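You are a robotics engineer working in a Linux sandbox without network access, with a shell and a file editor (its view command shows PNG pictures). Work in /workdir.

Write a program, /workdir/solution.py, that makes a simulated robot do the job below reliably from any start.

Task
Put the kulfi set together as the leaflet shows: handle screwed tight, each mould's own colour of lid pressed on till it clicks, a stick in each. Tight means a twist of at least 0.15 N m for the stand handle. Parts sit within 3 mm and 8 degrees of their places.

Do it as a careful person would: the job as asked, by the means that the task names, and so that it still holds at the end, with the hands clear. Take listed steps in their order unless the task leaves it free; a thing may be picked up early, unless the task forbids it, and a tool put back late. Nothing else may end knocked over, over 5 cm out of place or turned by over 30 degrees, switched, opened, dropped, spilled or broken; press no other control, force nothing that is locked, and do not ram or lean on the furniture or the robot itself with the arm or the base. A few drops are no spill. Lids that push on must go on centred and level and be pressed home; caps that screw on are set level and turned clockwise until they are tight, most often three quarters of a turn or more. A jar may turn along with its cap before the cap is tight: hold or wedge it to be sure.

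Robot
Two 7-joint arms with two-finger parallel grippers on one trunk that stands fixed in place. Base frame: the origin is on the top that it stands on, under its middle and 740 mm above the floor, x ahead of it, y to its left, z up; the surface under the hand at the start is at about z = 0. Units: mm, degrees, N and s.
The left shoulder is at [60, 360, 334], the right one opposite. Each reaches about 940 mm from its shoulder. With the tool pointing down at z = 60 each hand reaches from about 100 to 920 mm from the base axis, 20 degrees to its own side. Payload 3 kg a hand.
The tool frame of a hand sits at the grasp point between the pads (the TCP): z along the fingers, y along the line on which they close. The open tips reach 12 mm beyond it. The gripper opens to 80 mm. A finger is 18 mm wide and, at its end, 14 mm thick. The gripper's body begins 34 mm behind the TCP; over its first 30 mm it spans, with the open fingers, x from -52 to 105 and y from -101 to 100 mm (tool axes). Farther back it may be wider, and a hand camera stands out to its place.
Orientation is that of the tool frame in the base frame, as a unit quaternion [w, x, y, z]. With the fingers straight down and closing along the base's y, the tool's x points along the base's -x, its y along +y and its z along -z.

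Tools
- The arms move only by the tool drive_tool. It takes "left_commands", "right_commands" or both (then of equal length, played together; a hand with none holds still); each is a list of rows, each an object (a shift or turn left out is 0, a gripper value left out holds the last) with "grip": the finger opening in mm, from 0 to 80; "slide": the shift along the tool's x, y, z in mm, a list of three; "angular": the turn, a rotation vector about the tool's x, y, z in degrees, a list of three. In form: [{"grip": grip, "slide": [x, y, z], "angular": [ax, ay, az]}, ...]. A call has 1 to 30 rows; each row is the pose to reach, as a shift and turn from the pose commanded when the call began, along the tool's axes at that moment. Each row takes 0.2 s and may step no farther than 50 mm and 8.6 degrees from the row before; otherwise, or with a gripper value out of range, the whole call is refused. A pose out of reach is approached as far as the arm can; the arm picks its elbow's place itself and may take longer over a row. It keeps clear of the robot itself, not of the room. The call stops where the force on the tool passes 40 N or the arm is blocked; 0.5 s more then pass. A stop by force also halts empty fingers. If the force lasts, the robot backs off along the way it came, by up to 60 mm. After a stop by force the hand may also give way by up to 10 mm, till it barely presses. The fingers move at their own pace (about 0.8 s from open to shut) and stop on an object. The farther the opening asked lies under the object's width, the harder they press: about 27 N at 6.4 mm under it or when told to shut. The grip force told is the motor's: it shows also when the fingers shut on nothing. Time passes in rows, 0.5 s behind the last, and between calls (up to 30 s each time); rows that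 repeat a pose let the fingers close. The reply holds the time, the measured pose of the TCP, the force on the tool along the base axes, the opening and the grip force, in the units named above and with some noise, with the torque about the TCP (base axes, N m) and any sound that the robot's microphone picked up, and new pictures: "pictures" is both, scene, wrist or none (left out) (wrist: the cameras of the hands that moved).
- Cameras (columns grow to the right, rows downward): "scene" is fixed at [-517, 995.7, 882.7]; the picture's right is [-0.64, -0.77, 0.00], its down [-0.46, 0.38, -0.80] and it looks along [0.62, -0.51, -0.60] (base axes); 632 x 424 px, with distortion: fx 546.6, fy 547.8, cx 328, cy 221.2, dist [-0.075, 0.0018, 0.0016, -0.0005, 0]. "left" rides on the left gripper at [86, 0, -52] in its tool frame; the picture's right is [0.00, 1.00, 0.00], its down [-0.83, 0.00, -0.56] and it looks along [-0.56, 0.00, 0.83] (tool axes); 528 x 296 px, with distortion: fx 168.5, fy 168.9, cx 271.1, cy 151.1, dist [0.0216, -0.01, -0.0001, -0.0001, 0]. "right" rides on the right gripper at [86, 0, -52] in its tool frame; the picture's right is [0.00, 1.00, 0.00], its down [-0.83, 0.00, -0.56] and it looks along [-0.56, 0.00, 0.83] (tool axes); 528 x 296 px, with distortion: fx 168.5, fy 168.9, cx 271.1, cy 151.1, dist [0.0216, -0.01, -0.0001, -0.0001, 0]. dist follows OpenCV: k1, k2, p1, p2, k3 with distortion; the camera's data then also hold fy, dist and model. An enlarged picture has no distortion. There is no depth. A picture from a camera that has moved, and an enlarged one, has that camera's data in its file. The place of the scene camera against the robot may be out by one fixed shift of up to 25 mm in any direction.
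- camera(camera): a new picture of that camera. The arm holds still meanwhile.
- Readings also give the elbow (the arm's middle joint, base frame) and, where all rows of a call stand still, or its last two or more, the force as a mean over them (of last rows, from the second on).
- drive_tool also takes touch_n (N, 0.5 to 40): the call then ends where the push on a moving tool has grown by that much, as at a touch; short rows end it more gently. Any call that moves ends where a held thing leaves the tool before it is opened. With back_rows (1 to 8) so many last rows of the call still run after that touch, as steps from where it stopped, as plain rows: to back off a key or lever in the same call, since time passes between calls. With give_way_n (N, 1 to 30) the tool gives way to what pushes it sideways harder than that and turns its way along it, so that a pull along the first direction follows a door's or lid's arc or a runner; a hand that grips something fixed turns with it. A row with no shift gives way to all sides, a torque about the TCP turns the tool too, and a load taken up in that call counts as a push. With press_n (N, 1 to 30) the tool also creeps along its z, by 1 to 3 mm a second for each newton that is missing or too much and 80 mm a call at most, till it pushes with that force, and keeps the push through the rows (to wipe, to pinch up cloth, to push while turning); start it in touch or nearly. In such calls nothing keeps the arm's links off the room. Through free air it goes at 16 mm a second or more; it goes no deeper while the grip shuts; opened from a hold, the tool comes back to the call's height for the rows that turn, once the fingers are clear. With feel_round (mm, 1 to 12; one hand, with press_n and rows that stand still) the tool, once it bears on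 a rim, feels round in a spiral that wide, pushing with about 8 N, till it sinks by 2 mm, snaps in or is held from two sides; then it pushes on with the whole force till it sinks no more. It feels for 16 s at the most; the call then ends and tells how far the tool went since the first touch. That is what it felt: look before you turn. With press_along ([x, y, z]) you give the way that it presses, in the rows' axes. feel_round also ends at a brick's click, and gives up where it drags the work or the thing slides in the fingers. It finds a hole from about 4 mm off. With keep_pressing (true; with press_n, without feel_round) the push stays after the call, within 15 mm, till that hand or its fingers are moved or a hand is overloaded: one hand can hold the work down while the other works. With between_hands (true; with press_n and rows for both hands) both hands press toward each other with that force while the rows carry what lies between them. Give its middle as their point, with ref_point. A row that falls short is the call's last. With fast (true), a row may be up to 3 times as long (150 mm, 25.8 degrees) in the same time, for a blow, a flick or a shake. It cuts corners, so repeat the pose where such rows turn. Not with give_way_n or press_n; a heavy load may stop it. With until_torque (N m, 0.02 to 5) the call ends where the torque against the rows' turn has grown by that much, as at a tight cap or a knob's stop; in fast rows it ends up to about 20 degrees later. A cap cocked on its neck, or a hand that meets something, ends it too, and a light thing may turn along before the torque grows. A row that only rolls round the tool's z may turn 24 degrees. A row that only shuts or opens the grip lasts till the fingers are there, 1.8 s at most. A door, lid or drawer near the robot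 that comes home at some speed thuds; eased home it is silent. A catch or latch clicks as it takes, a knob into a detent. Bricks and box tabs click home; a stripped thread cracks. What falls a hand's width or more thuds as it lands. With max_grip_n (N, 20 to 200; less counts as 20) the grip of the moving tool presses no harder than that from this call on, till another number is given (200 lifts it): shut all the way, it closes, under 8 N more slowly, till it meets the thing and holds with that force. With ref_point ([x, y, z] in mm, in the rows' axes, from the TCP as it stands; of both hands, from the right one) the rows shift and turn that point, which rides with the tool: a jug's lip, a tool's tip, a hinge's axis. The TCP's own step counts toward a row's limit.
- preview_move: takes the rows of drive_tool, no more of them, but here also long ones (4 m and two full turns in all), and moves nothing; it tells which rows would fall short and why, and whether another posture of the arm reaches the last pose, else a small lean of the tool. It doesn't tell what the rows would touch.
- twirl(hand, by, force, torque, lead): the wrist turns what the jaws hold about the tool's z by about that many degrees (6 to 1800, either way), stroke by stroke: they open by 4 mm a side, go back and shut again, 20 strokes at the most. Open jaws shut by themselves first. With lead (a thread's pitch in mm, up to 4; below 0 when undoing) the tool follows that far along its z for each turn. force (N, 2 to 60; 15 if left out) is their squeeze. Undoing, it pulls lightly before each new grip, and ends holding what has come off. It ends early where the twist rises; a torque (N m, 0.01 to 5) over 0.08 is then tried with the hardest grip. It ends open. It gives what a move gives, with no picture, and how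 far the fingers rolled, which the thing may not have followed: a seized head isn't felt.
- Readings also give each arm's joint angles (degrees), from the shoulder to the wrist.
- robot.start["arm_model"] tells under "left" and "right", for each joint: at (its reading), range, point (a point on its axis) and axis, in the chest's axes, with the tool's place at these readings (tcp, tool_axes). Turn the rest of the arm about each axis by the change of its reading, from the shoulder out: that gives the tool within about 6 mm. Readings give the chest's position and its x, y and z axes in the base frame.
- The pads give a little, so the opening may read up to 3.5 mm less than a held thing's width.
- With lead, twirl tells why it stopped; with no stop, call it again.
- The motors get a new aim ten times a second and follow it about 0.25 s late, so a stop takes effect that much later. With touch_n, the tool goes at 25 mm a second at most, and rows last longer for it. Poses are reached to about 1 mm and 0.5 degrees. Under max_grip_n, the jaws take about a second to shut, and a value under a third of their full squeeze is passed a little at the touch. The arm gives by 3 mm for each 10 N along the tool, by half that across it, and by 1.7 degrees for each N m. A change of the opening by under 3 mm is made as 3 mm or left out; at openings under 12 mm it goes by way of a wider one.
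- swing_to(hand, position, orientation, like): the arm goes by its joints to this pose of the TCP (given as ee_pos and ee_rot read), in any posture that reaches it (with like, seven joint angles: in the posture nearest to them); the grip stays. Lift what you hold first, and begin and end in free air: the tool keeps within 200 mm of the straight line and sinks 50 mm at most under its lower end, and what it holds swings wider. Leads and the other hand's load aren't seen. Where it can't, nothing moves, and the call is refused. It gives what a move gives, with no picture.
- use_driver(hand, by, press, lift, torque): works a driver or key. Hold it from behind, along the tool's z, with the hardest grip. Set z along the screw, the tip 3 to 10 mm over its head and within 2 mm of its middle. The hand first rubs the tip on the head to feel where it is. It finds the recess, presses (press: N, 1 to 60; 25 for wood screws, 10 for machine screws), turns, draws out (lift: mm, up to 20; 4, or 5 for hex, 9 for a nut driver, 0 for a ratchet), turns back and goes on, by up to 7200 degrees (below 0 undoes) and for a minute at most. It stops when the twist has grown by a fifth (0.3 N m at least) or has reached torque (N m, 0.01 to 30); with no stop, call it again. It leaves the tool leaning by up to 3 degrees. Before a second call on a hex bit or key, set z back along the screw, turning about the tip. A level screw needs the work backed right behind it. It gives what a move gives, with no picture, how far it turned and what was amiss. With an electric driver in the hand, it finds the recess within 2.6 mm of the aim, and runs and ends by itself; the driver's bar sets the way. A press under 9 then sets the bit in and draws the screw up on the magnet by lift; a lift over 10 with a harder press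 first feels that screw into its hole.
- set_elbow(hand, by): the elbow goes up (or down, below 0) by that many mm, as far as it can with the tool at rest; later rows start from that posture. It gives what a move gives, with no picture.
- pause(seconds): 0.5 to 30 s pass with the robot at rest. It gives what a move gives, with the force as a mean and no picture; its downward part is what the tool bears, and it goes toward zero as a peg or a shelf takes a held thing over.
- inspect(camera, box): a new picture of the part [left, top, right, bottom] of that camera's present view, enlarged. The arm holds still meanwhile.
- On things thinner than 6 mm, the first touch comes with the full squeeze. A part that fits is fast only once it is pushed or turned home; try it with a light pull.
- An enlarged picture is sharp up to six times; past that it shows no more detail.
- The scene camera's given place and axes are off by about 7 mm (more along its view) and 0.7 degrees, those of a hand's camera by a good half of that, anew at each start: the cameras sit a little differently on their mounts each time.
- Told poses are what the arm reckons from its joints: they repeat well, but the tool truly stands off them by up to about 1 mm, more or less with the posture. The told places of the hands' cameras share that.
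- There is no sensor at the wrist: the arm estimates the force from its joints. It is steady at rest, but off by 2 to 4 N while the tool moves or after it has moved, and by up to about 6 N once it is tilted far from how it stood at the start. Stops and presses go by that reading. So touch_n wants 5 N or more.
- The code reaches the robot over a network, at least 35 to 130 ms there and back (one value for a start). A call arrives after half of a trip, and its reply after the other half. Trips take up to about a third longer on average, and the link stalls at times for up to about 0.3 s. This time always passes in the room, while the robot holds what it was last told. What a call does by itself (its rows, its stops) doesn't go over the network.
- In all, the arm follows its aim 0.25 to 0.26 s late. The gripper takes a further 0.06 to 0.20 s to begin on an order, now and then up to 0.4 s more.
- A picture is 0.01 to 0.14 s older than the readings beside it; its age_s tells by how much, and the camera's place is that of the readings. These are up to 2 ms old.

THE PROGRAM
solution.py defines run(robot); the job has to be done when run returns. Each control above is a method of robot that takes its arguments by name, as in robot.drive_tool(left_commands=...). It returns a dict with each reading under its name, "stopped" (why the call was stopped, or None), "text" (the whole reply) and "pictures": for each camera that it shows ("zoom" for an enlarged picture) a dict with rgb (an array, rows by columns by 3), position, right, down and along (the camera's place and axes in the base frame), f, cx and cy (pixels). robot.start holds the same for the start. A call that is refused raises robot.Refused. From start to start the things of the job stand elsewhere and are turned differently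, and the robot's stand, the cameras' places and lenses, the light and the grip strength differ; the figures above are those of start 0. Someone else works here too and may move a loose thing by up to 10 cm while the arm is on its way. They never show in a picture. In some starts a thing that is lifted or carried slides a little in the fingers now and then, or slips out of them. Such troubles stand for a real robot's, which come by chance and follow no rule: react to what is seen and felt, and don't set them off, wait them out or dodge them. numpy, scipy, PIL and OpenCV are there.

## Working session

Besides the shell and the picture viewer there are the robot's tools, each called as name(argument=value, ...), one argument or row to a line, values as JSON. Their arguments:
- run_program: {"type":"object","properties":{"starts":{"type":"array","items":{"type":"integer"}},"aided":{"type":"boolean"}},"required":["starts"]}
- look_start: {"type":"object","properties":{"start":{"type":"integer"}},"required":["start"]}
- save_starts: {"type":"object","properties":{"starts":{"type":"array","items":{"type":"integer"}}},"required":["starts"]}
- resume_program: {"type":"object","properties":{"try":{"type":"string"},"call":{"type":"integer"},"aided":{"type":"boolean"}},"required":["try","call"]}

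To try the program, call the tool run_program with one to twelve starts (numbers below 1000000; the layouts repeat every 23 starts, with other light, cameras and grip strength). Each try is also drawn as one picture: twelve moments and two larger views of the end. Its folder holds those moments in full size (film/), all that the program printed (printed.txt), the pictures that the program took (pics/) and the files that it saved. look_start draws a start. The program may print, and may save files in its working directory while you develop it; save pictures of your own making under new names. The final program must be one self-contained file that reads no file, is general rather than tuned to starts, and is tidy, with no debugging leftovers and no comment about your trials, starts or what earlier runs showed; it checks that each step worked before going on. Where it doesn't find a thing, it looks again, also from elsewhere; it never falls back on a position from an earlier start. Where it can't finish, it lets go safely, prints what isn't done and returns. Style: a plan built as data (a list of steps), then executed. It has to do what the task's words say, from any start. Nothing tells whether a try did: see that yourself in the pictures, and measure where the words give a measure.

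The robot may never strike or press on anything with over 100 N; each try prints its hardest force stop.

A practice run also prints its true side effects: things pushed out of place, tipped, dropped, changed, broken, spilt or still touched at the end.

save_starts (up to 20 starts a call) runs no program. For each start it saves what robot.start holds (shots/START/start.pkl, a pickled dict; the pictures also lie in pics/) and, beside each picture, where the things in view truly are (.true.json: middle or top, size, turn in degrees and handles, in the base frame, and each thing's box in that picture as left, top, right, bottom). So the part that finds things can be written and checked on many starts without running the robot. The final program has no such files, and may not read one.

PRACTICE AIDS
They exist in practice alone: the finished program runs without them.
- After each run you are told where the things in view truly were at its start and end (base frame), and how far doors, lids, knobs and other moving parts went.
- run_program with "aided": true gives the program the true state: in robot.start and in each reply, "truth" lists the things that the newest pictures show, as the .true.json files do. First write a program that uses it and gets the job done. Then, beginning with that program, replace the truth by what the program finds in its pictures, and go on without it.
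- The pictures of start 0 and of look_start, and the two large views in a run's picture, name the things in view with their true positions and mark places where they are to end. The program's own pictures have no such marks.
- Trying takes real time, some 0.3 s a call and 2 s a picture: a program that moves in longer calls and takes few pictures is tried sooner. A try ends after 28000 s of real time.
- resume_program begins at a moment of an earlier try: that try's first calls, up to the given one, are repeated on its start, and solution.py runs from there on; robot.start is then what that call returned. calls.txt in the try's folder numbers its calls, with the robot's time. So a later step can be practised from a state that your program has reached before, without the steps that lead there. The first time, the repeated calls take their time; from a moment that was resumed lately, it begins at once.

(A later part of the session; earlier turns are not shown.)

View /workdir/runs/024_start11/film.png

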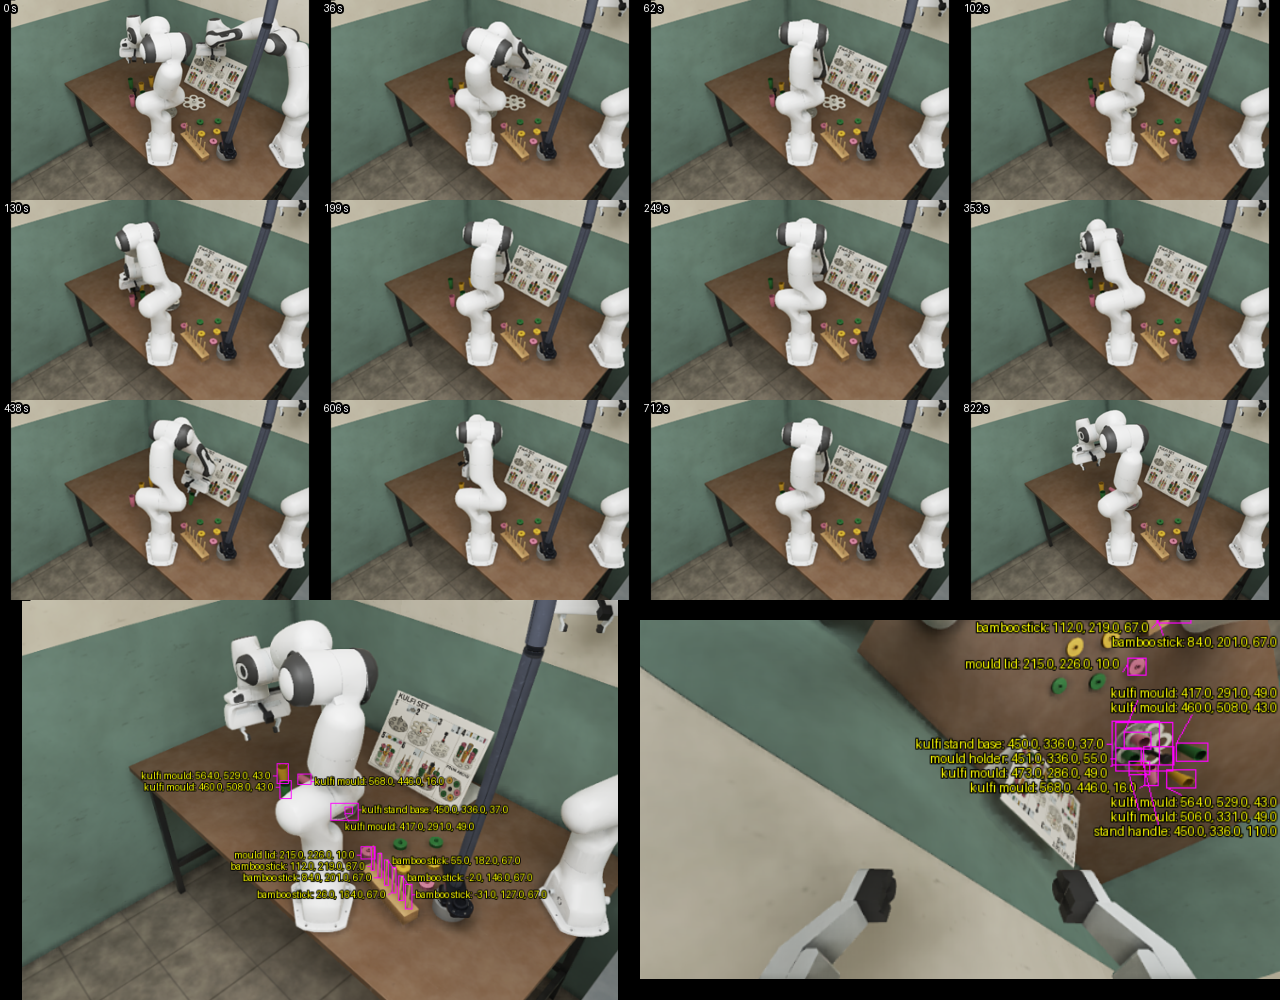

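```bash
cd /workdir && dev/lg 024_start11 348 385; echo ...; dev/lg 024_start11 425 612 | grep -v " go "; cat /tmp/stray1.txt | cut -c1-250
```

```text
348 fit27 #204 pink mould q=0.82 d=[-0.4 0.9 0.5] [0.1 0 0 ] | err [-0.2 1.2 -0.2] tilt 0/0
348 STEP #204 stand a green mould in seat 2 cpu 24
355 go [24 615 84 -12 0 18] cost 185.4 e549
356 fit28 #210 green mould q=0.72 d=[-2.5 3.8 0.3] [0 0 -0.] | err [0.5 -0.2 -0.2] tilt 0/0
362 descend -1.7
364 take_hold green mould [618 616 43] lean 0 gap 37.4 moves 0
371 go [-10 420 89 -9 0 18] cost 3.1 e647
371 fit29 #218 green mould q=0.33 d=[-2.3 0.8 -7.9] [0.1 2.4 0 ] | err [-6.4 -3.1 2.5] tilt 7/3
371 fit30 #219 holder q=0.90 d=[0 0.4 0.1] [0 0 0.] | err [-0.3 0.6 -0.1] tilt 0/0 yaw -0.7
374 go [-10 421 97 -9 0 15] cost 2.9 e650
374 fit31 #222 green mould q=0.33 d=[-0.3 0 -0.8] [0 0.1 0 ] | err [-5.6 -2.6 1.8] tilt 8/1
374 fit32 #223 holder q=0.91 d=[-0.1 0 0 ] [0 0 -0.] | err [-0.4 0.5 0 ] tilt 0/0 yaw -0.7
379 #226 stop row 5: z 141.1 F [0.3, -1.2, 0.0] gap 37.1
379 descend 43.3
383 go [-10 420 98 -8 0 15] cost 2.9 e650
383 fit33 #231 green mould q=0.39 d=[0.3 0.6 -1.3] [0.3 -0.7 0 ] | err [-4 -2.3 0.9] tilt 8/1
383 fit34 #232 holder q=0.92 d=[0.3 0.2 0 ] [0 0 0.] | err [-0.1 0.7 0 ] tilt 0/0 yaw -0.7
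...
429 #271 stop row 11: z 141.5 F [1.2, 0.2, 2.4] gap 37.1
429 descend 36.2
433 fit43 #275 green mould q=0.43 d=[-0.7 0 0.3] [0.3 0.9 0 ] | err [4.8 -4.8 -5.2] tilt 7/2
443 #280 stop row 21: z 94.9 F [1.0, 0.1, 0.7] gap 37.1
443 descend -4.1
445 set_down green mould [411 171 43] lean 0
468 check_stock 2 missing {} l-(653,-26) bw(39,177) bw(450,337) ly(168,30) lp(84,60) lg(264,9) lg(252,123) lp(213,228) mg(462,504) mp(411,573) my(567,525) ly(147,123) my(
474 fit44 #306 holder q=0.85 d=[-0.1 0.2 0.2] [0 0 -0.1] | err [-0.7 0.8 0.2] tilt 0/0 yaw -0.7
474 STEP #306 stand a green mould in seat 2 cpu 33
480 fit45 #310 green mould q=0.27 d=[-3.2 8.9 0 ] [0 0 -0.] | err [0.8 -2.1 -0.5] tilt 0/0
486 descend -1.7
489 take_hold green mould [408 180 42] lean 0 gap 37.4 moves 0
493 fit46 #318 green mould q=0.66 d=[-2.5 0.5 0.5] [0.6 -0.3 0 ] | err [-0.4 0.1 0.2] tilt 1/1
493 fit47 #319 holder q=0.92 d=[0.4 -0.2 -0.1] [0 0 0.1] | err [-0.3 0.6 0.1] tilt 0/0 yaw -0.7
502 #322 stop row 24: z 89.1 F [-0.2, 0.0, 2.1] gap 37.4
502 descend -0.0
504 fit48 #325 green mould q=0.84 d=[-0.6 1.4 0.3] [-0.1 -0.1 0 ] | err [-0.7 0.5 -0.1] tilt 0/0
504 STEP #325 stand a yellow mould in seat 3 cpu 34
511 fit49 #331 yellow mould q=0.76 d=[1.1 6.7 0.3] [0 0 -0.] | err [0.1 0.7 -0.2] tilt 0/0
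517 descend -1.8
519 take_hold yellow mould [649 466 43] lean 0 gap 36.7 moves 0
524 fit50 #339 yellow mould q=0.51 d=[1.3 -0.1 1.1] [0 0 0.] | err [0.4 0 0.8] tilt 1/0
524 fit51 #340 holder q=0.89 d=[-0.2 0.5 0 ] [0 0 -0.] | err [-0.5 1.1 0.1] tilt 0/0 yaw -0.7
532 #343 stop row 23: z 89.2 F [-0.3, -0.8, 1.2] gap 36.7
532 descend 1.1
535 fit52 #346 yellow mould q=0.84 d=[-0.9 0.4 0.5] [-0.1 0 0 ] | err [-0.8 -0.2 0.1] tilt 0/0
535 STEP #346 stand a pink mould in seat 4 cpu 36
541 fit53 #351 pink mould q=0.77 d=[1 4 0.4] [0 0 0.] | err [0 1 -0.1] tilt 0/0
546 descend -1.1
549 take_hold pink mould [412 577 43] lean 0 gap 37.4 moves 0
555 #358 stop row 15: the held thing left the tool z 152.8 F [0.0, 0.3, 0.3] gap 0.0
555 PRINT stand a pink mould in seat 4: the arm stopped: stopped in row 15 (left hand): the held thing left the tool
584 check_stock 3 missing {('mould', 'pink'): 1} l-(653,-26) bw(39,177) bw(450,337) ly(168,30) lp(84,60) lg(264,9) lg(252,123) lp(213,228) mg(462,504) my(567,525) ly(147,
603 fit54 #394 pink mould q=0.11 d=[-1.3 -1.9 -0.2] [2.3 -4.3 0 ] | err [-1.9 -8 1 ] tilt 85/93
603 fit55 #394 pink mould q=0.57 d=[3.4 -4.2 0.1] [2.1 2.2 0 ] | err [-0.2 -0.1 1.1] tilt 85/85
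603 fit56 #394 pink mould q=0.17 d=[-1.6 -0.7 -1.2] [-3.6 -2.4 0 ] | err [-0.7 -0.3 5.1] tilt 85/95
603 identify0 pink mould [568 437 18] lean 89 4 views -> pink mould [568 446 16] lean 86
611 fit57 #397 holder q=0.80 d=[-0.2 -0.5 -0.1] [0 0 0.] | err [-0.7 0.6 0 ] tilt 0/0 yaw -0.7
611 STEP #397 stand a pink mould in seat 4 cpu 44
611 PRINT stand a pink mould in seat 4: no pink mould can be taken
   set down yellow lid [348. -81.  22.] 90
   set down yellow lid [348. -81.  22.] 90
TROUBLE press a yellow lid on mould 3 the yellow lid cannot be brought to its place
   set down pink lid [321.  18.  22.] 90
   set down pink lid [321.  18.  22.] 90
   set down pink lid [321.  18.  22.] 90
   set down pink lid [321.  18.  22.] 90
   set down pink lid [321.  18.  22.] 90
   set down pink lid [321.  18.  22.] 90
TROUBLE press a pink lid on mould 4 the pink lid cannot be brought to its place
   set down stick [375. 558.   3.] 90
5 t=1169 cpu=39 worst 4.0 at calibrate the camera rows 3557 stand [420. 252.   0.] {}
   set down pink lid [249. -54.  10.] 180
   set down pink lid [249. -54.  10.] 180
   set down pink lid [249. -54.  10.] 180
TROUBLE press a pink lid on mould 1 the pink lid cannot be brought to its place
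   set down pink lid [ 240. -117.   22.] 90
   set down pink lid [ 240. -117.   22.] 90
   set down pink lid [ 240. -117.   22.] 90
   set down pink lid [ 240. -117.   22.] 90
   set down pink lid [ 240. -117.   22.] 90
   set down pink lid [ 240. -117.   22.] 90
TROUBLE press a pink lid on mould 4 the pink lid cannot be brought to its place
1 t=1222 cpu=43 worst 4.1 at calibrate the camera rows 3712 stand [414. 450.   0.] {}
   set down yellow lid [357. -45.  22.] 90
   set down yellow lid [357. -45.  22.] 90
   set down yellow lid [357. -45.  22.] 90
TROUBLE press a yellow lid on mould 3 the yellow lid cannot be brought to its place
   set down pink lid [384.  63.  22.] 90
   set down pink lid [375.  63.  22.] 90
   set down pink lid [375.  63.  22.] 90
   set down pink lid [375.  63.  22.] 90
   set down pink lid [375.  63.  22.] 90
   set down pink lid [375.  63.  22.] 90
TROUBLE press a pink lid on mould 4 the pink lid cannot be brought to its place
3 t=895 cpu=38 worst 4.3 at calibrate the camera rows 2639 stand [408. 480.   0.] {}
   set down pink lid [429. 486.  22.] 90
   set down pink lid [429. 486.  22.] 90
TROUBLE press a pink lid on mould 4 the pink lid cannot be brought to its place
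   at [ 19. 383. 173.   0.  -0. -36.] load None 0 ways
TROUBLE press a green lid on mould 5 there is no way there
   at [ 19. 383. 230.   0.  -0. -36.] load None 0 ways
TROUBLE press a yellow lid on mould 6 there is no way there
   at [ 19. 383. 230.   0.  -0. -36.] load None 0 ways
TROUBLE put a stick in lid 2 there is no way there
   at [ 19. 383. 230.   0.  -0. -36.] load None 0 ways
TROUBLE take the hand clear there is no way there
19 t=1106 cpu=44 worst 4.2 at calibrate the camera rows 3340 stand [366. 126.   0.] {('press a pink lid on mould 4', 'reach', ''): -23.0, ('press a green lid on mould 5', 'reach', ''): -28.0, ('press a yellow lid on mould 6', 'reach', ''): -28.0, ('p
```

```bash
cd /workdir && wc -l src/*.py dev/* 2>/dev/null | tail -40 && cat src/a_geometry.py
```

```text
    78 dev/dbg.py
    26 dev/e1.py
    12 dev/e10.py
    24 dev/e2.py
    21 dev/e3.py
    11 dev/e4.py
    21 dev/e5.py
    11 dev/e6.py
    17 dev/e7.py
    17 dev/e8.py
    23 dev/e9.py
     6 dev/ed.py
    15 dev/g1.py
    51 dev/g2.py
    11 dev/grid.py
    14 dev/h1.py
     1 dev/last
     7 dev/leaf.py
     3 dev/lg
    77 dev/lib0.py
    20 dev/m1.py
     0 dev/m19.pkl
    28 dev/m2.py
    36 dev/m3.py
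    17 dev/m4.py
   115 dev/mock.py
     3 dev/mockall
    13 dev/mont.py
    15 dev/ranges.py
    28 dev/refit.py
    25 dev/sc_pole.py
    29 dev/sf.py
     2 dev/show
     2 dev/show2
    27 dev/st.py
    18 dev/sv.py
    32 dev/t1.py
     8 dev/t2.py
    55 dev/vis0.py
  4150 total
"""Put the kulfi set together as its leaflet shows.

The left arm does the work and its camera does the looking; the right arm is lifted out of the way.
Things are found by colour in wide pictures, then measured by fitting their edges in enlarged ones.
Lengths are in mm, angles in degrees, forces in N; a pose is a 4 x 4 matrix in the base frame.
"""
import functools
import itertools
from collections import Counter, namedtuple

import cv2
import numpy as np
from numpy.linalg import inv, norm
from scipy.ndimage import gaussian_filter1d
from scipy.optimize import least_squares
from scipy.spatial import ConvexHull
from scipy.spatial.transform import Rotation


class Trouble(Exception):
    """A step did not work out; the robot looks round and tries again."""


# ---------------------------------------------------------------------------------------- poses

AHEAD, LEFT, UP = np.eye(3)


def pose(position=(0, 0, 0), turn=(0, 0, 0)):
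    """One pose, or a stack of poses if the arguments are stacks; the helpers below take either."""
    position, turn = np.broadcast_arrays(position, turn)
    T = np.zeros(position.shape[:-1] + (4, 4))
    T[..., :3, :3] = Rotation.from_rotvec(turn.astype(float), degrees=True).as_matrix()
    T[..., :3, 3], T[..., 3, 3] = position, 1
    return T


def spin(angle, axis=UP):
    return pose(turn=np.multiply.outer(angle, axis))


def raised(T, height):
    return pose(np.multiply.outer(height, UP)) @ T


def moved(T, points):
    return points @ T[..., :3, :3].swapaxes(-1, -2) + (T[:3, 3] if T.ndim == 2 else T[:, None, :3, 3])


def unit(v):
    return v / (norm(v, axis=-1, keepdims=True) + 1e-9)


def direction(angle):
    a = np.radians(angle)
    return np.stack([np.cos(a), np.sin(a), 0 * a], -1)


def bearing(v):
    return np.degrees(np.arctan2(v[..., 1], v[..., 0]))


def wrapped(angle, middle=0.0, period=360.0):
    return (angle - middle + period / 2) % period + middle - period / 2


def lean(T):
    """The angle between the pose's z axis and the vertical."""
    return np.degrees(np.arccos(np.clip(T[2, 2], -1, 1)))


def upright(T):
    """The pose at the same place and heading, with its z axis straight up."""
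    return pose(T[:3, 3], (0, 0, bearing(T[:3, 0])))


def ramp(x, low, high):
    return np.clip((x - low) / (high - low), 0, 1)


def disc(radius):
    return cv2.getStructuringElement(cv2.MORPH_ELLIPSE, (2 * int(radius) + 1,) * 2)


# --------------------------------------------------------------------------------------- shapes

def ring(radius, z, centre=(0, 0, 0), start=0, span=360):
    """Points on a level arc, and the arc's direction at each."""
    count = int(np.clip(radius * span / 130, 20, 72))
    angles = start + span * (np.arange(count) + 0.5) / count
    return np.add(centre, (0, 0, z)) + radius * direction(angles), direction(angles + 90)


class Shape:
    """A solid in its own frame: `distance` is below zero inside, `bounds` are two opposite corners."""

    def outward(self, points):
        return unit(np.stack([self.distance(points + e) - self.distance(points - e) for e in 0.01 * np.eye(3)], -1))

    def surface(self, spacing, margin=0.0):
        """Points about `spacing` apart and `margin` outside the solid, in no order."""
        axes = [np.arange(low - margin - 0.47 * spacing, high + margin + spacing, spacing)
                for low, high in self.bounds.T]
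        points = np.stack(np.meshgrid(*axes), -1).reshape(-1, 3)
        points = points[abs(self.distance(points) - margin - spacing / 3) < 0.57 * spacing]
        for _ in range(3):
            points = points - (self.distance(points) - margin)[:, None] * self.outward(points)
        return np.random.default_rng(0).permutation(points)

    def skin(self):
        return self.surface(3)


class Prism(Shape):
    """A convex outline in the x-z plane, drawn out from y0 to y1."""

    def __init__(self, outline, y0, y1):
        self.corners = np.array([(x, y, z) for x, z in outline for y in (y0, y1)], float)
        self.planes = np.unique(ConvexHull(self.corners).equations.round(6), axis=0)
        self.bounds = np.array([self.corners.min(0), self.corners.max(0)])

    def distance(self, points):
        return (points @ self.planes[:, :3].T + self.planes[:, 3]).max(-1)


def box(x0, x1, y0, y1, z0, z1):
    return Prism([(x0, z0), (x1, z0), (x1, z1), (x0, z1)], y0, y1)


class Lathe(Shape):
    """A round solid from its (radius, z) profile, with the rings and walls that show as edges."""

    def __init__(self, profile, rings=(), walls=()):
        self.radii, self.heights = np.array(profile, float).T
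        self.section = np.array([(0, profile[0][1]), *profile, (0, profile[-1][1])], float)
        self.radius, self.height = self.radii.max(), self.heights[-1]
        self.bounds = np.array([(-self.radius, -self.radius, 0), (self.radius, self.radius, self.height)])
        self.rings, self.walls = list(rings), [(profile[k], profile[k + 1]) for k in walls]

    def distance(self, points):
        r, z = np.hypot(points[..., 0], points[..., 1]), points[..., 2]
        gap = np.inf
        for (r0, z0), (dr, dz) in zip(self.section, np.diff(self.section, axis=0)):
            t = np.clip(((r - r0) * dr + (z - z0) * dz) / (dr * dr + dz * dz), 0, 1)
            gap = np.minimum(gap, np.hypot(r - r0 - t * dr, z - z0 - t * dz))
        return np.where(r < np.interp(z, self.heights, self.radii, left=0, right=0), -gap, gap)

    def stances(self):
        """How it can rest over the origin: upright, on its side with its top towards x, and upside down."""
        slope = np.degrees(np.arctan2(self.radius - self.radii[0], self.heights[self.radii.argmax()]))
        return [pose(), pose((-self.height / 2, 0, self.radii[0]), (0, 90 - slope, 0)),
                pose(self.height * UP, (0, 180, 0))]

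    def edges(self, eye):
        """Edge points and edge directions for a camera at `eye`."""
        lines = list(self.rings)
        for (r0, z0), (r1, z1) in self.walls:
            grazing = (r0 + (r1 - r0) / (z1 - z0) * (eye[2] - z0)) / np.hypot(eye[0], eye[1])
            if abs(grazing) < 0.9:
                t = np.linspace(0.08, 0.92, int(np.clip((z1 - z0) / 4, 3, 20)))[:, None]
                for side in (-1, 1):
                    out = direction(bearing(eye) + side * np.degrees(np.arccos(grazing)))
                    a, b = r0 * out + (0, 0, z0), r1 * out + (0, 0, z1)
                    lines.append((a + t * (b - a), unit(b - a) + 0 * t))
        return [np.concatenate(column) for column in zip(*lines)]


SEATS = [56 * direction(60.0 * k) for k in range(6)]


class Holder(Lathe):
    """A hub on a plate of six rings."""

    def __init__(self):
        rings = [ring(14, 22)]
        for k, seat in enumerate(SEATS):
            rings += [ring(17.15, 4, seat), ring(30.1, 4, seat, 60 * k - 85, 170)]
        super().__init__([(14, 0), (14, 22)], rings)
        self.radius = 86.1
        self.bounds[:, :2] = [[-self.radius], [self.radius]]

    def distance(self, points):
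        x, y, z = np.moveaxis(points, -1, 0)
        to_seat = np.min([np.hypot(x - seat[0], y - seat[1]) for seat in SEATS], 0)
        in_plan = np.maximum(np.minimum(to_seat - 30.1, np.hypot(x, y) - 45), 17.15 - to_seat)
        return np.minimum(np.maximum(in_plan, abs(z - 2) - 2), super().distance(points))


SHAPES = {
    'base': Lathe([(77.8, 0), (77.8, 4.7), (10.5, 4.7), (10.5, 44), (7.5, 44), (7.5, 60), (3, 65), (3, 74)],
                  [ring(77.8, 4.7, start=a, span=120) for a in (0, 120, 240)]
                  + [ring(15, 10.5, seat) for seat in SEATS]),
    'holder': Holder(),
    'handle': Lathe([(13.5, 0), (13.5, 11), (6.1, 17), (6.1, 67), (15, 72.5), (15, 86), (13.3, 88)],
                    [ring(13.5, 0.1), ring(13.5, 11), ring(15, 72.5), ring(14.6, 87)], [0, 2, 4]),
    'mould': Lathe([(13.4, 0), (19, 85)], [ring(13.4, 0), ring(19, 85), ring(17.2, 85)], [0]),
    'lid': Lathe([(21.9, 0), (21.9, 13), (6.8, 13), (6.8, 19.2)],
                 [ring(21.9, 0), ring(19.4, 0), ring(21.9, 13), ring(6.8, 19.2), ring(5.1, 19.2)], [0]),
    'stick': Lathe([(3, 0), (3, 125)], [ring(2.3, 0), ring(3, 0.9), ring(3, 124.1), ring(2.3, 125)], [0]),
    'block': box(-107, 107, -25, 25, 0, 39),
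    'leaflet': Prism([(0, 0), (143, 280), (260, 280), (260, 0)], -220, 220),
    'leaflet foot': box(0, 40, -208, 208, 0, 10),
    'arm foot': Lathe([(95, 0), (95, 125), (70, 150), (70, 330)]),
    'arm heel': Prism([(-155, 0), (-155, 70), (-70, 130), (-30, 130), (-30, 0)], -85, 85),
    'pole': Lathe([(50, 0), (50, 42), (45, 58), (22, 60), (22, 84), (16, 104), (16, 700)]),
    'pole bar': box(-60, 71, -26, 26, 84, 104),
    'pole socket': box(-117, -50, -32, 32, 84, 122),
}
BLOCK_HOLES = [pose((34 * (k - 2.5), 0, 4)) for k in range(6)]


class Thing:
    def __init__(self, kind, T, colour=None):
        self.kind, self.T, self.colour, self.shape = kind, T, colour, SHAPES[kind]

    def __str__(self):
        return f'{self.colour} {self.kind}' if self.kind in ('mould', 'lid') else self.kind

    @property
    def place(self):
        return self.T[:3, 3]

    @property
    def middle(self):
        return moved(self.T, self.shape.bounds.mean(0))

    @property
    def top(self):
        return moved(self.T, self.shape.height * UP)

    @property
    def heading(self):
        """The bearing of its x axis or, if it lies on its side, of its top end."""
        return bearing(self.T[:3, 2 if 45 < lean(self.T) < 135 else 0])

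    @property
    def stands(self):
        """Whether it is upright on the table or in the block."""
        return lean(self.T) < 6 and self.place[2] < 7

    @property
    def skin(self):
        return moved(self.T, self.shape.skin)

    def resembles(self, other):
        return (self.kind, self.colour) == (other.kind, other.colour) and norm(self.middle - other.middle) < 15

    def distance(self, points):
        return self.shape.distance(moved(inv(self.T), points))

    def edges(self, eye):
        points, tangents = self.shape.edges(moved(inv(self.T), eye))
        return moved(self.T, points), tangents @ self.T[:3, :3].T


SHOULDER = np.array([60.0, 360.0, 334.0])
FIXTURES = [Thing(kind, pose((60, y, 0))) for kind in ('arm foot', 'arm heel') for y in (360, -360)]
FIXTURES += [Thing(kind, pose()) for kind in ('pole', 'pole bar', 'pole socket')]
PALM = [Prism([(-17, -34), (17, -34), (22, -60), (30, -90), (30, -110), (-30, -110), (-30, -90), (-22, -60)],
              -101, 101),
        box(-52, -28, -15, 15, -82, -42), box(-50, 50, -50, 50, -265, -110)]
CAMERA = Prism([(70, -55), (88, -43), (107, -70), (88, -95), (30, -105), (30, -88)], -15, 15)
EYE = np.array([86.0, 0.0, -52.0])


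@functools.lru_cache(None)
def fingers(gap):
    """The two fingers in the tool's frame."""
    return [box(-9, 9, side * gap / 2, side * (gap / 2 + thick), top, bottom)
            for side in (-1, 1) for thick, top, bottom in ((14.5, -9, 11.5), (20, -17, -9), (26, -34, -17))]


@functools.lru_cache(None)
def hand_skin(gap):
    """Points on the fingers and a little outside the rest of the hand, in the tool's frame."""
    body = [solid.surface(spacing, 3) for solid, spacing in zip(PALM + [CAMERA], (6, 6, 16, 6))]
    return np.concatenate([finger.surface(5) for finger in fingers(gap)] + body)


def distance_to(solids, points):
    return functools.reduce(np.minimum, (solid.distance(points) for solid in solids), np.inf)


def overlaps(thing, others):
    return np.min(distance_to(others, thing.skin[:300])) < -5 or any(map(thing.resembles, others))


def rest_on_table(thing):
    """If the thing is seen very nearly in one of its stances on the table, take it to be exactly so."""
    for stance in thing.shape.stances:
        turned = Thing(thing.kind, spin(thing.heading - Thing(thing.kind, stance).heading) @ stance)
        shift = thing.middle - turned.middle
        if abs(lean(stance) - lean(thing.T)) < 230 / max(thing.shape.height, 30) and abs(shift[2]) < 2.5:
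            thing.T = pose(shift * (1, 1, 0)) @ turned.T
```

```bash
cd /workdir && cat src/b_vision.py
```

```text
# --------------------------------------------------------------------------------------- vision

LIKELY, SURE = 0.25, 0.25  # the least likeness of a good guess, and the least quality of a good fit


class View:
    """A picture of the hand's camera, with the hand as it was when the picture was taken."""

    def __init__(self, picture, mount, in_hand, gap, table=None):
        self.picture, self.gap, self.table = picture, round(gap), table
        self.told = np.eye(4)
        self.told[:3] = np.transpose([picture[key] for key in ('right', 'down', 'along', 'position')])
        self.camera, self.hand = self.told @ mount, self.told @ inv(in_hand)
        self.size = np.array(picture['rgb'].shape[1::-1])

    def image(self):
        return cv2.GaussianBlur(self.picture['rgb'].astype(np.float32), (0, 0), 0.7)

    def colours(self):
        return colour_maps(self.image, self.table)

    def free(self):
        """The part of the picture that the hand leaves free."""
        u, v = np.meshgrid(*(np.arange(4, side, 8) for side in self.size))
        free = self.in_sight(self.eye + 240 * self.rays(u.ravel(), v.ravel())).reshape(u.shape)
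        return cv2.resize(cv2.erode(free.astype(np.float32), None), self.size.tolist())

    @property
    def eye(self):
        return self.camera[:3, 3]

    def rays(self, u, v):
        lens = self.picture
        return unit(np.stack([u - lens['cx'], v - lens['cy'], lens['f'] + 0 * u], -1)) @ self.camera[:3, :3].T

    def project(self, points):
        x, y, z = np.moveaxis(moved(inv(self.camera), points), -1, 0)
        x, y, lens = x / np.maximum(z, 1), y / np.maximum(z, 1), self.picture
        if 'dist' in lens:
            r2 = np.minimum(x * x + y * y, 4)
            stretch = 1 + r2 * (lens['dist'][0] + r2 * lens['dist'][1])
            x, y = x * stretch, y * stretch
        pixels = np.stack([lens['f'] * x + lens['cx'], lens.get('fy', lens['f']) * y + lens['cy']], -1)
        return np.where(z[..., None] > 1, pixels, -10)

    def shows(self, points):
        pixels = self.project(points)
        return ((pixels > 3) & (pixels < self.size - 4)).all(-1)

    def sample(self, points, image, border=cv2.BORDER_CONSTANT):
        """The image's values at a 2-D array of points."""
        return cv2.remap(image, self.project(points).astype(np.float32), None, cv2.INTER_LINEAR, borderMode=border)

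    def tinted(self, points, colour):
        """The picture's colours at the points, and a weight that is 1 where they match the given one."""
        image = np.dstack([self.image, self.colours[..., COLOURS.index(colour)]])
        values = self.sample(points, image, cv2.BORDER_REPLICATE)
        return values[..., :3], 0.3 + 0.7 * values[..., 3]

    def in_sight(self, points, owners=(), others=()):
        """Which points are not hidden by the hand, by the things that they lie on, or by others."""
        span = norm(self.eye - points, axis=1, keepdims=True)
        steps = np.minimum(np.r_[1:6, 7:span.max():3], span - 20)
        rays = points[:, None] + steps[..., None] * unit(self.eye - points)[:, None]
        clear = distance_to(fingers(self.gap) + PALM[:1], moved(inv(self.hand), rays)) > 1.5
        clear &= distance_to(owners, rays) > -0.3
        for other in others:
            if other.distance(rays[::4, ::4]).min() < 20:
                clear &= other.distance(rays) > 1.2
        return clear.all(1)

    def outline(self, thing, others):
        """The visible edge points of a thing, and for each the direction across its edge."""
        points, tangents = thing.edges(self.eye)
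        keep = self.shows(points) & self.in_sight(points, [thing], others)
        return points[keep], unit(np.cross(tangents, self.eye - points))[keep]

    def contrast(self, points, normals, colour):
        """How much of an edge of that colour the picture has at each point (0 to 1)."""
        (left, left_weight), (right, right_weight) = (self.tinted(points + s * normals, colour) for s in (-0.9, 0.9))
        difference = norm(left - right, axis=-1)
        return difference / (difference + 15) * np.maximum(left_weight, right_weight)

    def snap(self, points, normals, colour, reach):
        """How far along each normal the picture has its edge, and how sure that is (0 to 1)."""
        step = 0.1
        offsets = np.arange(-reach - 1, reach + 1.01, step)
        colours, weights = self.tinted(points[:, None] + offsets[:, None] * normals[:, None], colour)
        slope = norm(gaussian_filter1d(colours, 0.25 / step, axis=1, order=1), axis=2) / step
        peak = slope[:, 10:-10].argmax(1) + 10
        before, top, after = (slope[np.arange(len(peak)), peak + k] for k in (-1, 0, 1))
        fraction = np.clip((before - after) / np.minimum(before - 2 * top + after, -1e-6) / 2, -1, 1)
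        faint = 6 if colour == 'black' else 12
        sure = top ** 2 / (top ** 2 + faint ** 2) * (top >= np.maximum(before, after)) * weights.max(1)
        return offsets[peak] + step * fraction, sure


def fit(views, thing, others, frame, search, spread):
    """The pose near the thing's at which its edges lie on the pictures', led by the share of edges that do.

    `search` and `spread` each hold three shifts along and three turns about the axes of `frame`:
    how far to search, and how far the thing is likely to be off.
    """
    def outlines(by):
        trial = Thing(thing.kind, frame @ pose(by[:3], by[3:]) @ inv(frame) @ thing.T)
        found = [(view, *view.outline(trial, others)) for view in views]
        return trial.T, [outline for outline in found if len(outline[1]) >= 12]

    def in_frame(found):
        _, points, normals = zip(*found)
        return moved(inv(frame), np.concatenate(points)), np.concatenate(normals) @ frame[:3, :3]

    _, seen = outlines(np.zeros(6))
    if not seen:
        return 0.0, thing.T
    levers = [1, 1, 1] + [np.radians(norm(np.cross(e, in_frame(seen)[0]), axis=1).max()) for e in np.eye(3)]
    ranges = [np.linspace(-s, s, 2 * int(np.ceil(s * lever / 1.5)) + 1) for s, lever in zip(search, levers)]
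    trials = np.array(list(itertools.product(*ranges)))
    scores = []
    for batch in np.array_split(trials, len(trials) // 2000 + 1):
        shifts, score = frame @ pose(batch[:, :3], batch[:, 3:]) @ inv(frame), 0
        for view, points, normals in seen:
            few = slice(None, None, len(points) // 150 + 1)
            score += view.contrast(moved(shifts, points[few]), normals[few], thing.colour).mean(1) / len(seen)
        scores.append(score)
    doubt = 0.004 * norm(trials / spread, axis=1)
    by = trials[(np.concatenate(scores) - doubt).argmax()]

    for reach in (1.2, 0.8, 0.6):
        _, seen = outlines(by)
        if not seen:
            return 0.0, thing.T
        offsets, sure = np.hstack([view.snap(points, normals, thing.colour, reach) for view, points, normals in seen])
        points, normals = in_frame(seen)
        slopes = np.c_[normals, np.radians(np.cross(points - by[:3], normals))]
        stiffness, change = 1 / np.square(spread), np.zeros(6)
        for _ in range(6):
            misfit = offsets - slopes @ change
            weights = sure / (1 + (misfit / (reach / 3)) ** 2) * 600 / len(points)
            change = np.linalg.solve(slopes.T * weights @ slopes + np.diag(stiffness),
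                                     slopes.T * weights @ offsets - stiffness * by)
        by = by + change
    quality = (sure * (abs(offsets - slopes @ change) < 0.35)).mean()
    return quality, frame @ pose(by[:3], by[3:]) @ inv(frame) @ thing.T


def solve_mount(sightings):
    """The camera's offset from its told pose, and the misfit left, from (view, pose) pairs of one standing holder."""
    seen = []
    for view, T in sightings:
        points, normals = view.outline(Thing('holder', T), [])
        offsets, sure = view.snap(points, normals, 'white', 0.6)
        rays = points + offsets[:, None] * normals - view.eye
        planes = unit(np.cross(rays, np.cross(normals, rays))) @ view.camera[:3, :3]
        seen.append((view.told, moved(inv(T), points), planes * sure[:, None]))

    def misfit(x):
        mount, T = pose(x[:3], x[3:6]), sightings[0][1] @ pose(x[6:9], x[9:])
        gaps = [(moved(inv(told @ mount) @ T, points) * planes).sum(1) for told, points, planes in seen]
        return np.concatenate(gaps + [0.05 * x[:3], 0.3 * x[3:6], np.full(10, 0.15 * T[2, 3])])

    result = least_squares(misfit, np.zeros(12), loss='soft_l1', f_scale=0.2)
    return pose(result.x[:3], result.x[3:6]), np.quantile(abs(result.fun), 0.9)


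COLOURS = ('pink', 'green', 'yellow', 'white', 'black', 'wood', 'table')


def colour_maps(image, table):
    """How well each pixel matches each of COLOURS (0 to 1), judged against the table's colour."""
    red, green, blue = np.moveaxis(np.log((image + 8) / (table + 8)), -1, 0)
    u, v, light = red - green, blue - green, (red + green + blue) / 3
    pink, yellow = ramp(u + v, 0.12, 0.24), ramp(0.25 * light - v, 0.27, 0.38) * ramp(u, -0.4, -0.25)
    plain = ramp(abs(u + v), 0.22, 0.12)
    maps = [pink, ramp(u, -0.3, -0.5) * ramp(u + v, -0.3, -0.5), yellow,
            ramp(v - u, 0.16, 0.28) * ramp(light, -0.1, 0.2) * plain,
            ramp(light, 0.15, -0.1) * ramp(v - u - 0.4 * light, 0.26, 0.38) * plain,
            ramp(0.4 * light - v, 0.1, 0.2) * ramp(u, -0.2, -0.12) * (1 - yellow),
            ramp(abs(u), 0.16, 0.1) * ramp(abs(v - 0.2 * light), 0.14, 0.08)]
    return np.stack(maps, -1).astype(np.float32)


class Overview:
    """Wide pictures merged into level layers of colour, in which the things are looked for."""
    CELL = 3.0
    X, Y = np.meshgrid(np.arange(-300, 900, CELL), np.arange(-450, 1000, CELL), indexing='ij')

    def __init__(self, views):
        self.views = views
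        floor = self.points(0)[150:290:4, 120:390:4]
        self.table = np.median(np.concatenate([view.sample(floor, view.image)[view.shows(floor)] for view in views]), 0)
        for view in views:
            view.table = self.table
        self.maps = [np.dstack([view.colours * view.free[..., None], view.free]) for view in views]
        self.layer, self.bare = functools.lru_cache(None)(self.layer), functools.lru_cache(None)(self.bare)

    def points(self, z):
        return np.stack([self.X, self.Y, z + 0 * self.X], -1)

    def layer(self, z):
        points = self.points(z)
        total = sum(np.dstack([view.sample(points, maps[..., :4].copy()), view.sample(points, maps[..., 4:].copy())])
                    for view, maps in zip(self.views, self.maps))
        return dict(zip(COLOURS, np.moveaxis(total[..., :-1] / (total[..., -1:] + 0.3), -1, 0).copy()))

    def match(self, thing, heights):
        """For each cell, how well the thing would fit there: its colour inside it, and none around it."""
        cells = int(norm(thing.shape.bounds, axis=1).max() / self.CELL) + 6
        x, y = self.CELL * np.mgrid[-cells:cells + 1, -cells:cells + 1]
        score = 0
        for z in heights:
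            inside = thing.distance(np.stack([x, y, z + 0 * x], -1)) < 0
            gap = self.CELL * cv2.distanceTransform((~inside).astype(np.uint8), cv2.DIST_L2, 5)
            around = (gap > 3.5) & (gap < 13)
            kernel = (inside / inside.sum() - around / around.sum()).astype(np.float32)
            score = score + cv2.filter2D(self.layer(z)[thing.colour], -1, kernel)
        return score / len(heights)

    def likeness(self, thing):
        """How well the thing's silhouette is filled with its colour, and its surround is not (0 to 1)."""
        total = seen = 0
        for view, maps in zip(self.views, self.maps):
            skin = thing.skin
            u, v = view.project(skin[view.shows(skin)]).round().astype(int).T
            inside = np.zeros(maps.shape[:2], np.uint8)
            inside[v, u] = 1
            inside = cv2.morphologyEx(inside, cv2.MORPH_CLOSE, None)
            around = cv2.dilate(inside, None, iterations=4) > cv2.dilate(inside, None)
            if len(u) > 0.7 * len(skin) and maps[v, u, -1].mean() > 0.7:
                colour = maps[..., COLOURS.index(thing.colour)]
                total += colour[inside > 0].mean() * (1 - colour[around].mean()) ** 2
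                seen += 1
        return total / (seen + 0.2)

    def guesses(self, kind, colour, stances, heights, taken):
        """The few places, clear of what is `taken`, where such a thing fits best; each with its likeness."""
        scores = np.array([self.match(Thing(kind, T, colour), heights) for T in stances])
        best = scores.max(0) * (self.bare(150) > 0.25)
        found = []
        for _ in range(40):
            i, j = np.unravel_index(best.argmax(), best.shape)
            if len(found) == 8 or best[i, j] < 0.12:
                break
            thing = Thing(kind, pose((self.X[i, j], self.Y[i, j], 0)) @ stances[scores[:, i, j].argmax()], colour)
            if not overlaps(thing, taken):
                found.append((self.likeness(thing), thing))
            best[np.hypot(self.X - self.X[i, j], self.Y - self.Y[i, j]) < 25] = 0
        return found

    def bare(self, radius):
        """For each cell, the share of bare table within `radius` of it."""
        kernel = disc(radius / self.CELL).astype(np.float32)
        return cv2.filter2D(self.layer(2)['table'], -1, kernel / kernel.sum())

    def inset(self):
        """For each cell, how far it lies inside the part of the table that is surely clear of its edge."""
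        hull = cv2.convexHull(np.argwhere(self.bare(90) > 0.8)[:, ::-1].astype(np.int32))
        inside = cv2.fillConvexPoly(np.zeros(self.X.shape, np.uint8), hull, 1)
        return self.CELL * cv2.distanceTransform(inside, cv2.DIST_L2, 5)

    def on_table(self, points):
        cells = ((points[:, :2] - (self.X[0, 0], self.Y[0, 0])) / self.CELL).astype(int)
        return self.bare(150)[tuple(np.clip(cells, 0, np.array(self.X.shape) - 1).T)] > 0.25


class Hunt:
    """Looks for a part in any pose: the one in which its colour fills its outline in all views, and no more."""

    def __init__(self, kind, colour, views, others):
        self.kind, self.colour, self.others = kind, colour, others
        self.random, shape = np.random.default_rng(0), SHAPES[kind]
        self.centre, skin = pose(shape.bounds.mean(0)), shape.skin[:60]
        probes = np.concatenate([skin + depth * shape.outward(skin) for depth in (-1.5, 3)])
        self.probes = moved(inv(self.centre), probes)
        self.evidence = [self.weigh(view) for view in views]

    def weigh(self, view):
        """For each pixel: how far off the known things are, the match of colour, the way to unexplained colour."""
        depth, explained = np.full(view.size[::-1], 2000, np.float32), np.zeros(view.size[::-1], np.float32)
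        for thing in self.others:
            skin = thing.skin[view.shows(thing.skin)]
            u, v = view.project(skin).round().astype(int).T
            np.minimum.at(depth, (v, u), norm(skin - view.eye, axis=1).astype(np.float32))
            if thing.colour in (self.colour, None):
                explained[v, u] = 1
        scale = view.picture['f'] / view.eye[2]
        depth = cv2.erode(depth, None, iterations=int(np.ceil(1.3 * scale))) * (view.free > 0.5)
        explained = cv2.dilate(explained, None, iterations=int(np.ceil(3 * scale))) + (view.free < 0.5)
        match = view.colours[..., COLOURS.index(self.colour)] * np.where(explained, 0.7, 1)
        way = cv2.distanceTransform((match < 0.75).astype(np.uint8), cv2.DIST_L2, 3).clip(0, 999) / scale
        return view, np.dstack([depth, match, way]).astype(np.float32)

    def scores(self, frames, blur):
        points, total = moved(frames, self.probes), 0
        for view, maps in self.evidence:
            depth, match, way = np.moveaxis(view.sample(points, maps), -1, 0)
            match = np.maximum(match, np.exp(-way / blur))
            inside, around = np.split(np.where(norm(points - view.eye, axis=-1) > depth + 4, 0.6, match), 2, axis=1)
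            total += 2 * inside.mean(1) - around.mean(1)
        return total / len(self.evidence) + 0.03 * np.minimum(points[:, :60, 2].min(1), 0)

    def seeds(self, count, allowed):
        """Frames turned any way, on the rays through unexplained colour; half of them near the table."""
        places = []
        for view, maps in self.evidence:
            v, u = np.nonzero(maps[..., 1] > 0.75)
            if len(u):
                rays = view.rays(*self.random.choice(np.c_[u, v], 4 * count).T)
                heights = self.random.uniform(0, self.random.choice((22, 150), len(rays)))
                points = view.eye + rays * ((heights - view.eye[2]) / np.minimum(rays[:, 2], -0.1))[:, None]
                places += list(points[allowed(points)][:count // len(self.evidence)])
        places = np.reshape(places, (-1, 3))
        return pose(places, Rotation.random(len(places), self.random).as_rotvec(degrees=True))

    def guesses(self, allowed):
        """The few poses that fit best, as things, from places for which `allowed` holds."""
        frames = self.seeds(5000, allowed)
        if not len(frames):
            return []
        scores, lever = self.scores(frames, 10), np.radians(norm(self.probes, axis=1).max())
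        for k, step in enumerate(np.geomspace(14, 0.6, 20)):
            frames = frames[np.argsort(-scores)[:max(24, 120 - 12 * k)]]
            noise = step * self.random.normal(size=(24, 6)) * self.random.random((24, 1))
            noise[0] = 0
            trials = frames[:, None] @ pose(noise[:, :3], noise[:, 3:] / lever)
            scores = self.scores(trials.reshape(-1, 4, 4), 0.7 * step).reshape(len(frames), -1)
            frames, scores = trials[np.arange(len(frames)), scores.argmax(1)], scores.max(1)
        found = []
        for k in np.argsort(-scores):
            thing = Thing(self.kind, frames[k] @ inv(self.centre), self.colour)
            alike = any(thing.resembles(other) and abs(thing.T[:3, 2] @ other.T[:3, 2]) > 0.94 for other in found)
            if scores[k] > max(0.72, scores.max() - 0.2) and not alike and distance_to(self.others, thing.middle) > -2:
                found.append(thing)
        return found[:4]


def identify(guess, views, others):
    """The part as it truly lies, from enlarged pictures of where it is guessed to be; None if they don't show it."""
    kind, colour, shape = guess.kind, guess.colour, guess.shape
    hunted = Hunt(kind, colour, views, others).guesses(lambda points: norm(points - guess.middle, axis=1) < 80)
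    trials = [guess.T] + [thing.T @ end for thing in hunted for end in shape.stances[:1 if kind == 'stick' else 3:2]]
    turn, twist, centre = 300 / max(shape.bounds.max(), 40), 4 * (kind == 'holder'), pose(shape.height / 2 * UP)
    quality, T = max((fit(views, Thing(kind, T, colour), others, T @ centre, (1.5, 1.5, 3, turn, turn, twist),
                          (3, 3, 3, turn, turn, twist + 0.01)) for T in trials), key=lambda result: result[0])
    thing = Thing(kind, T, colour)
    rest_on_table(thing)
    return thing if quality >= SURE else None
```

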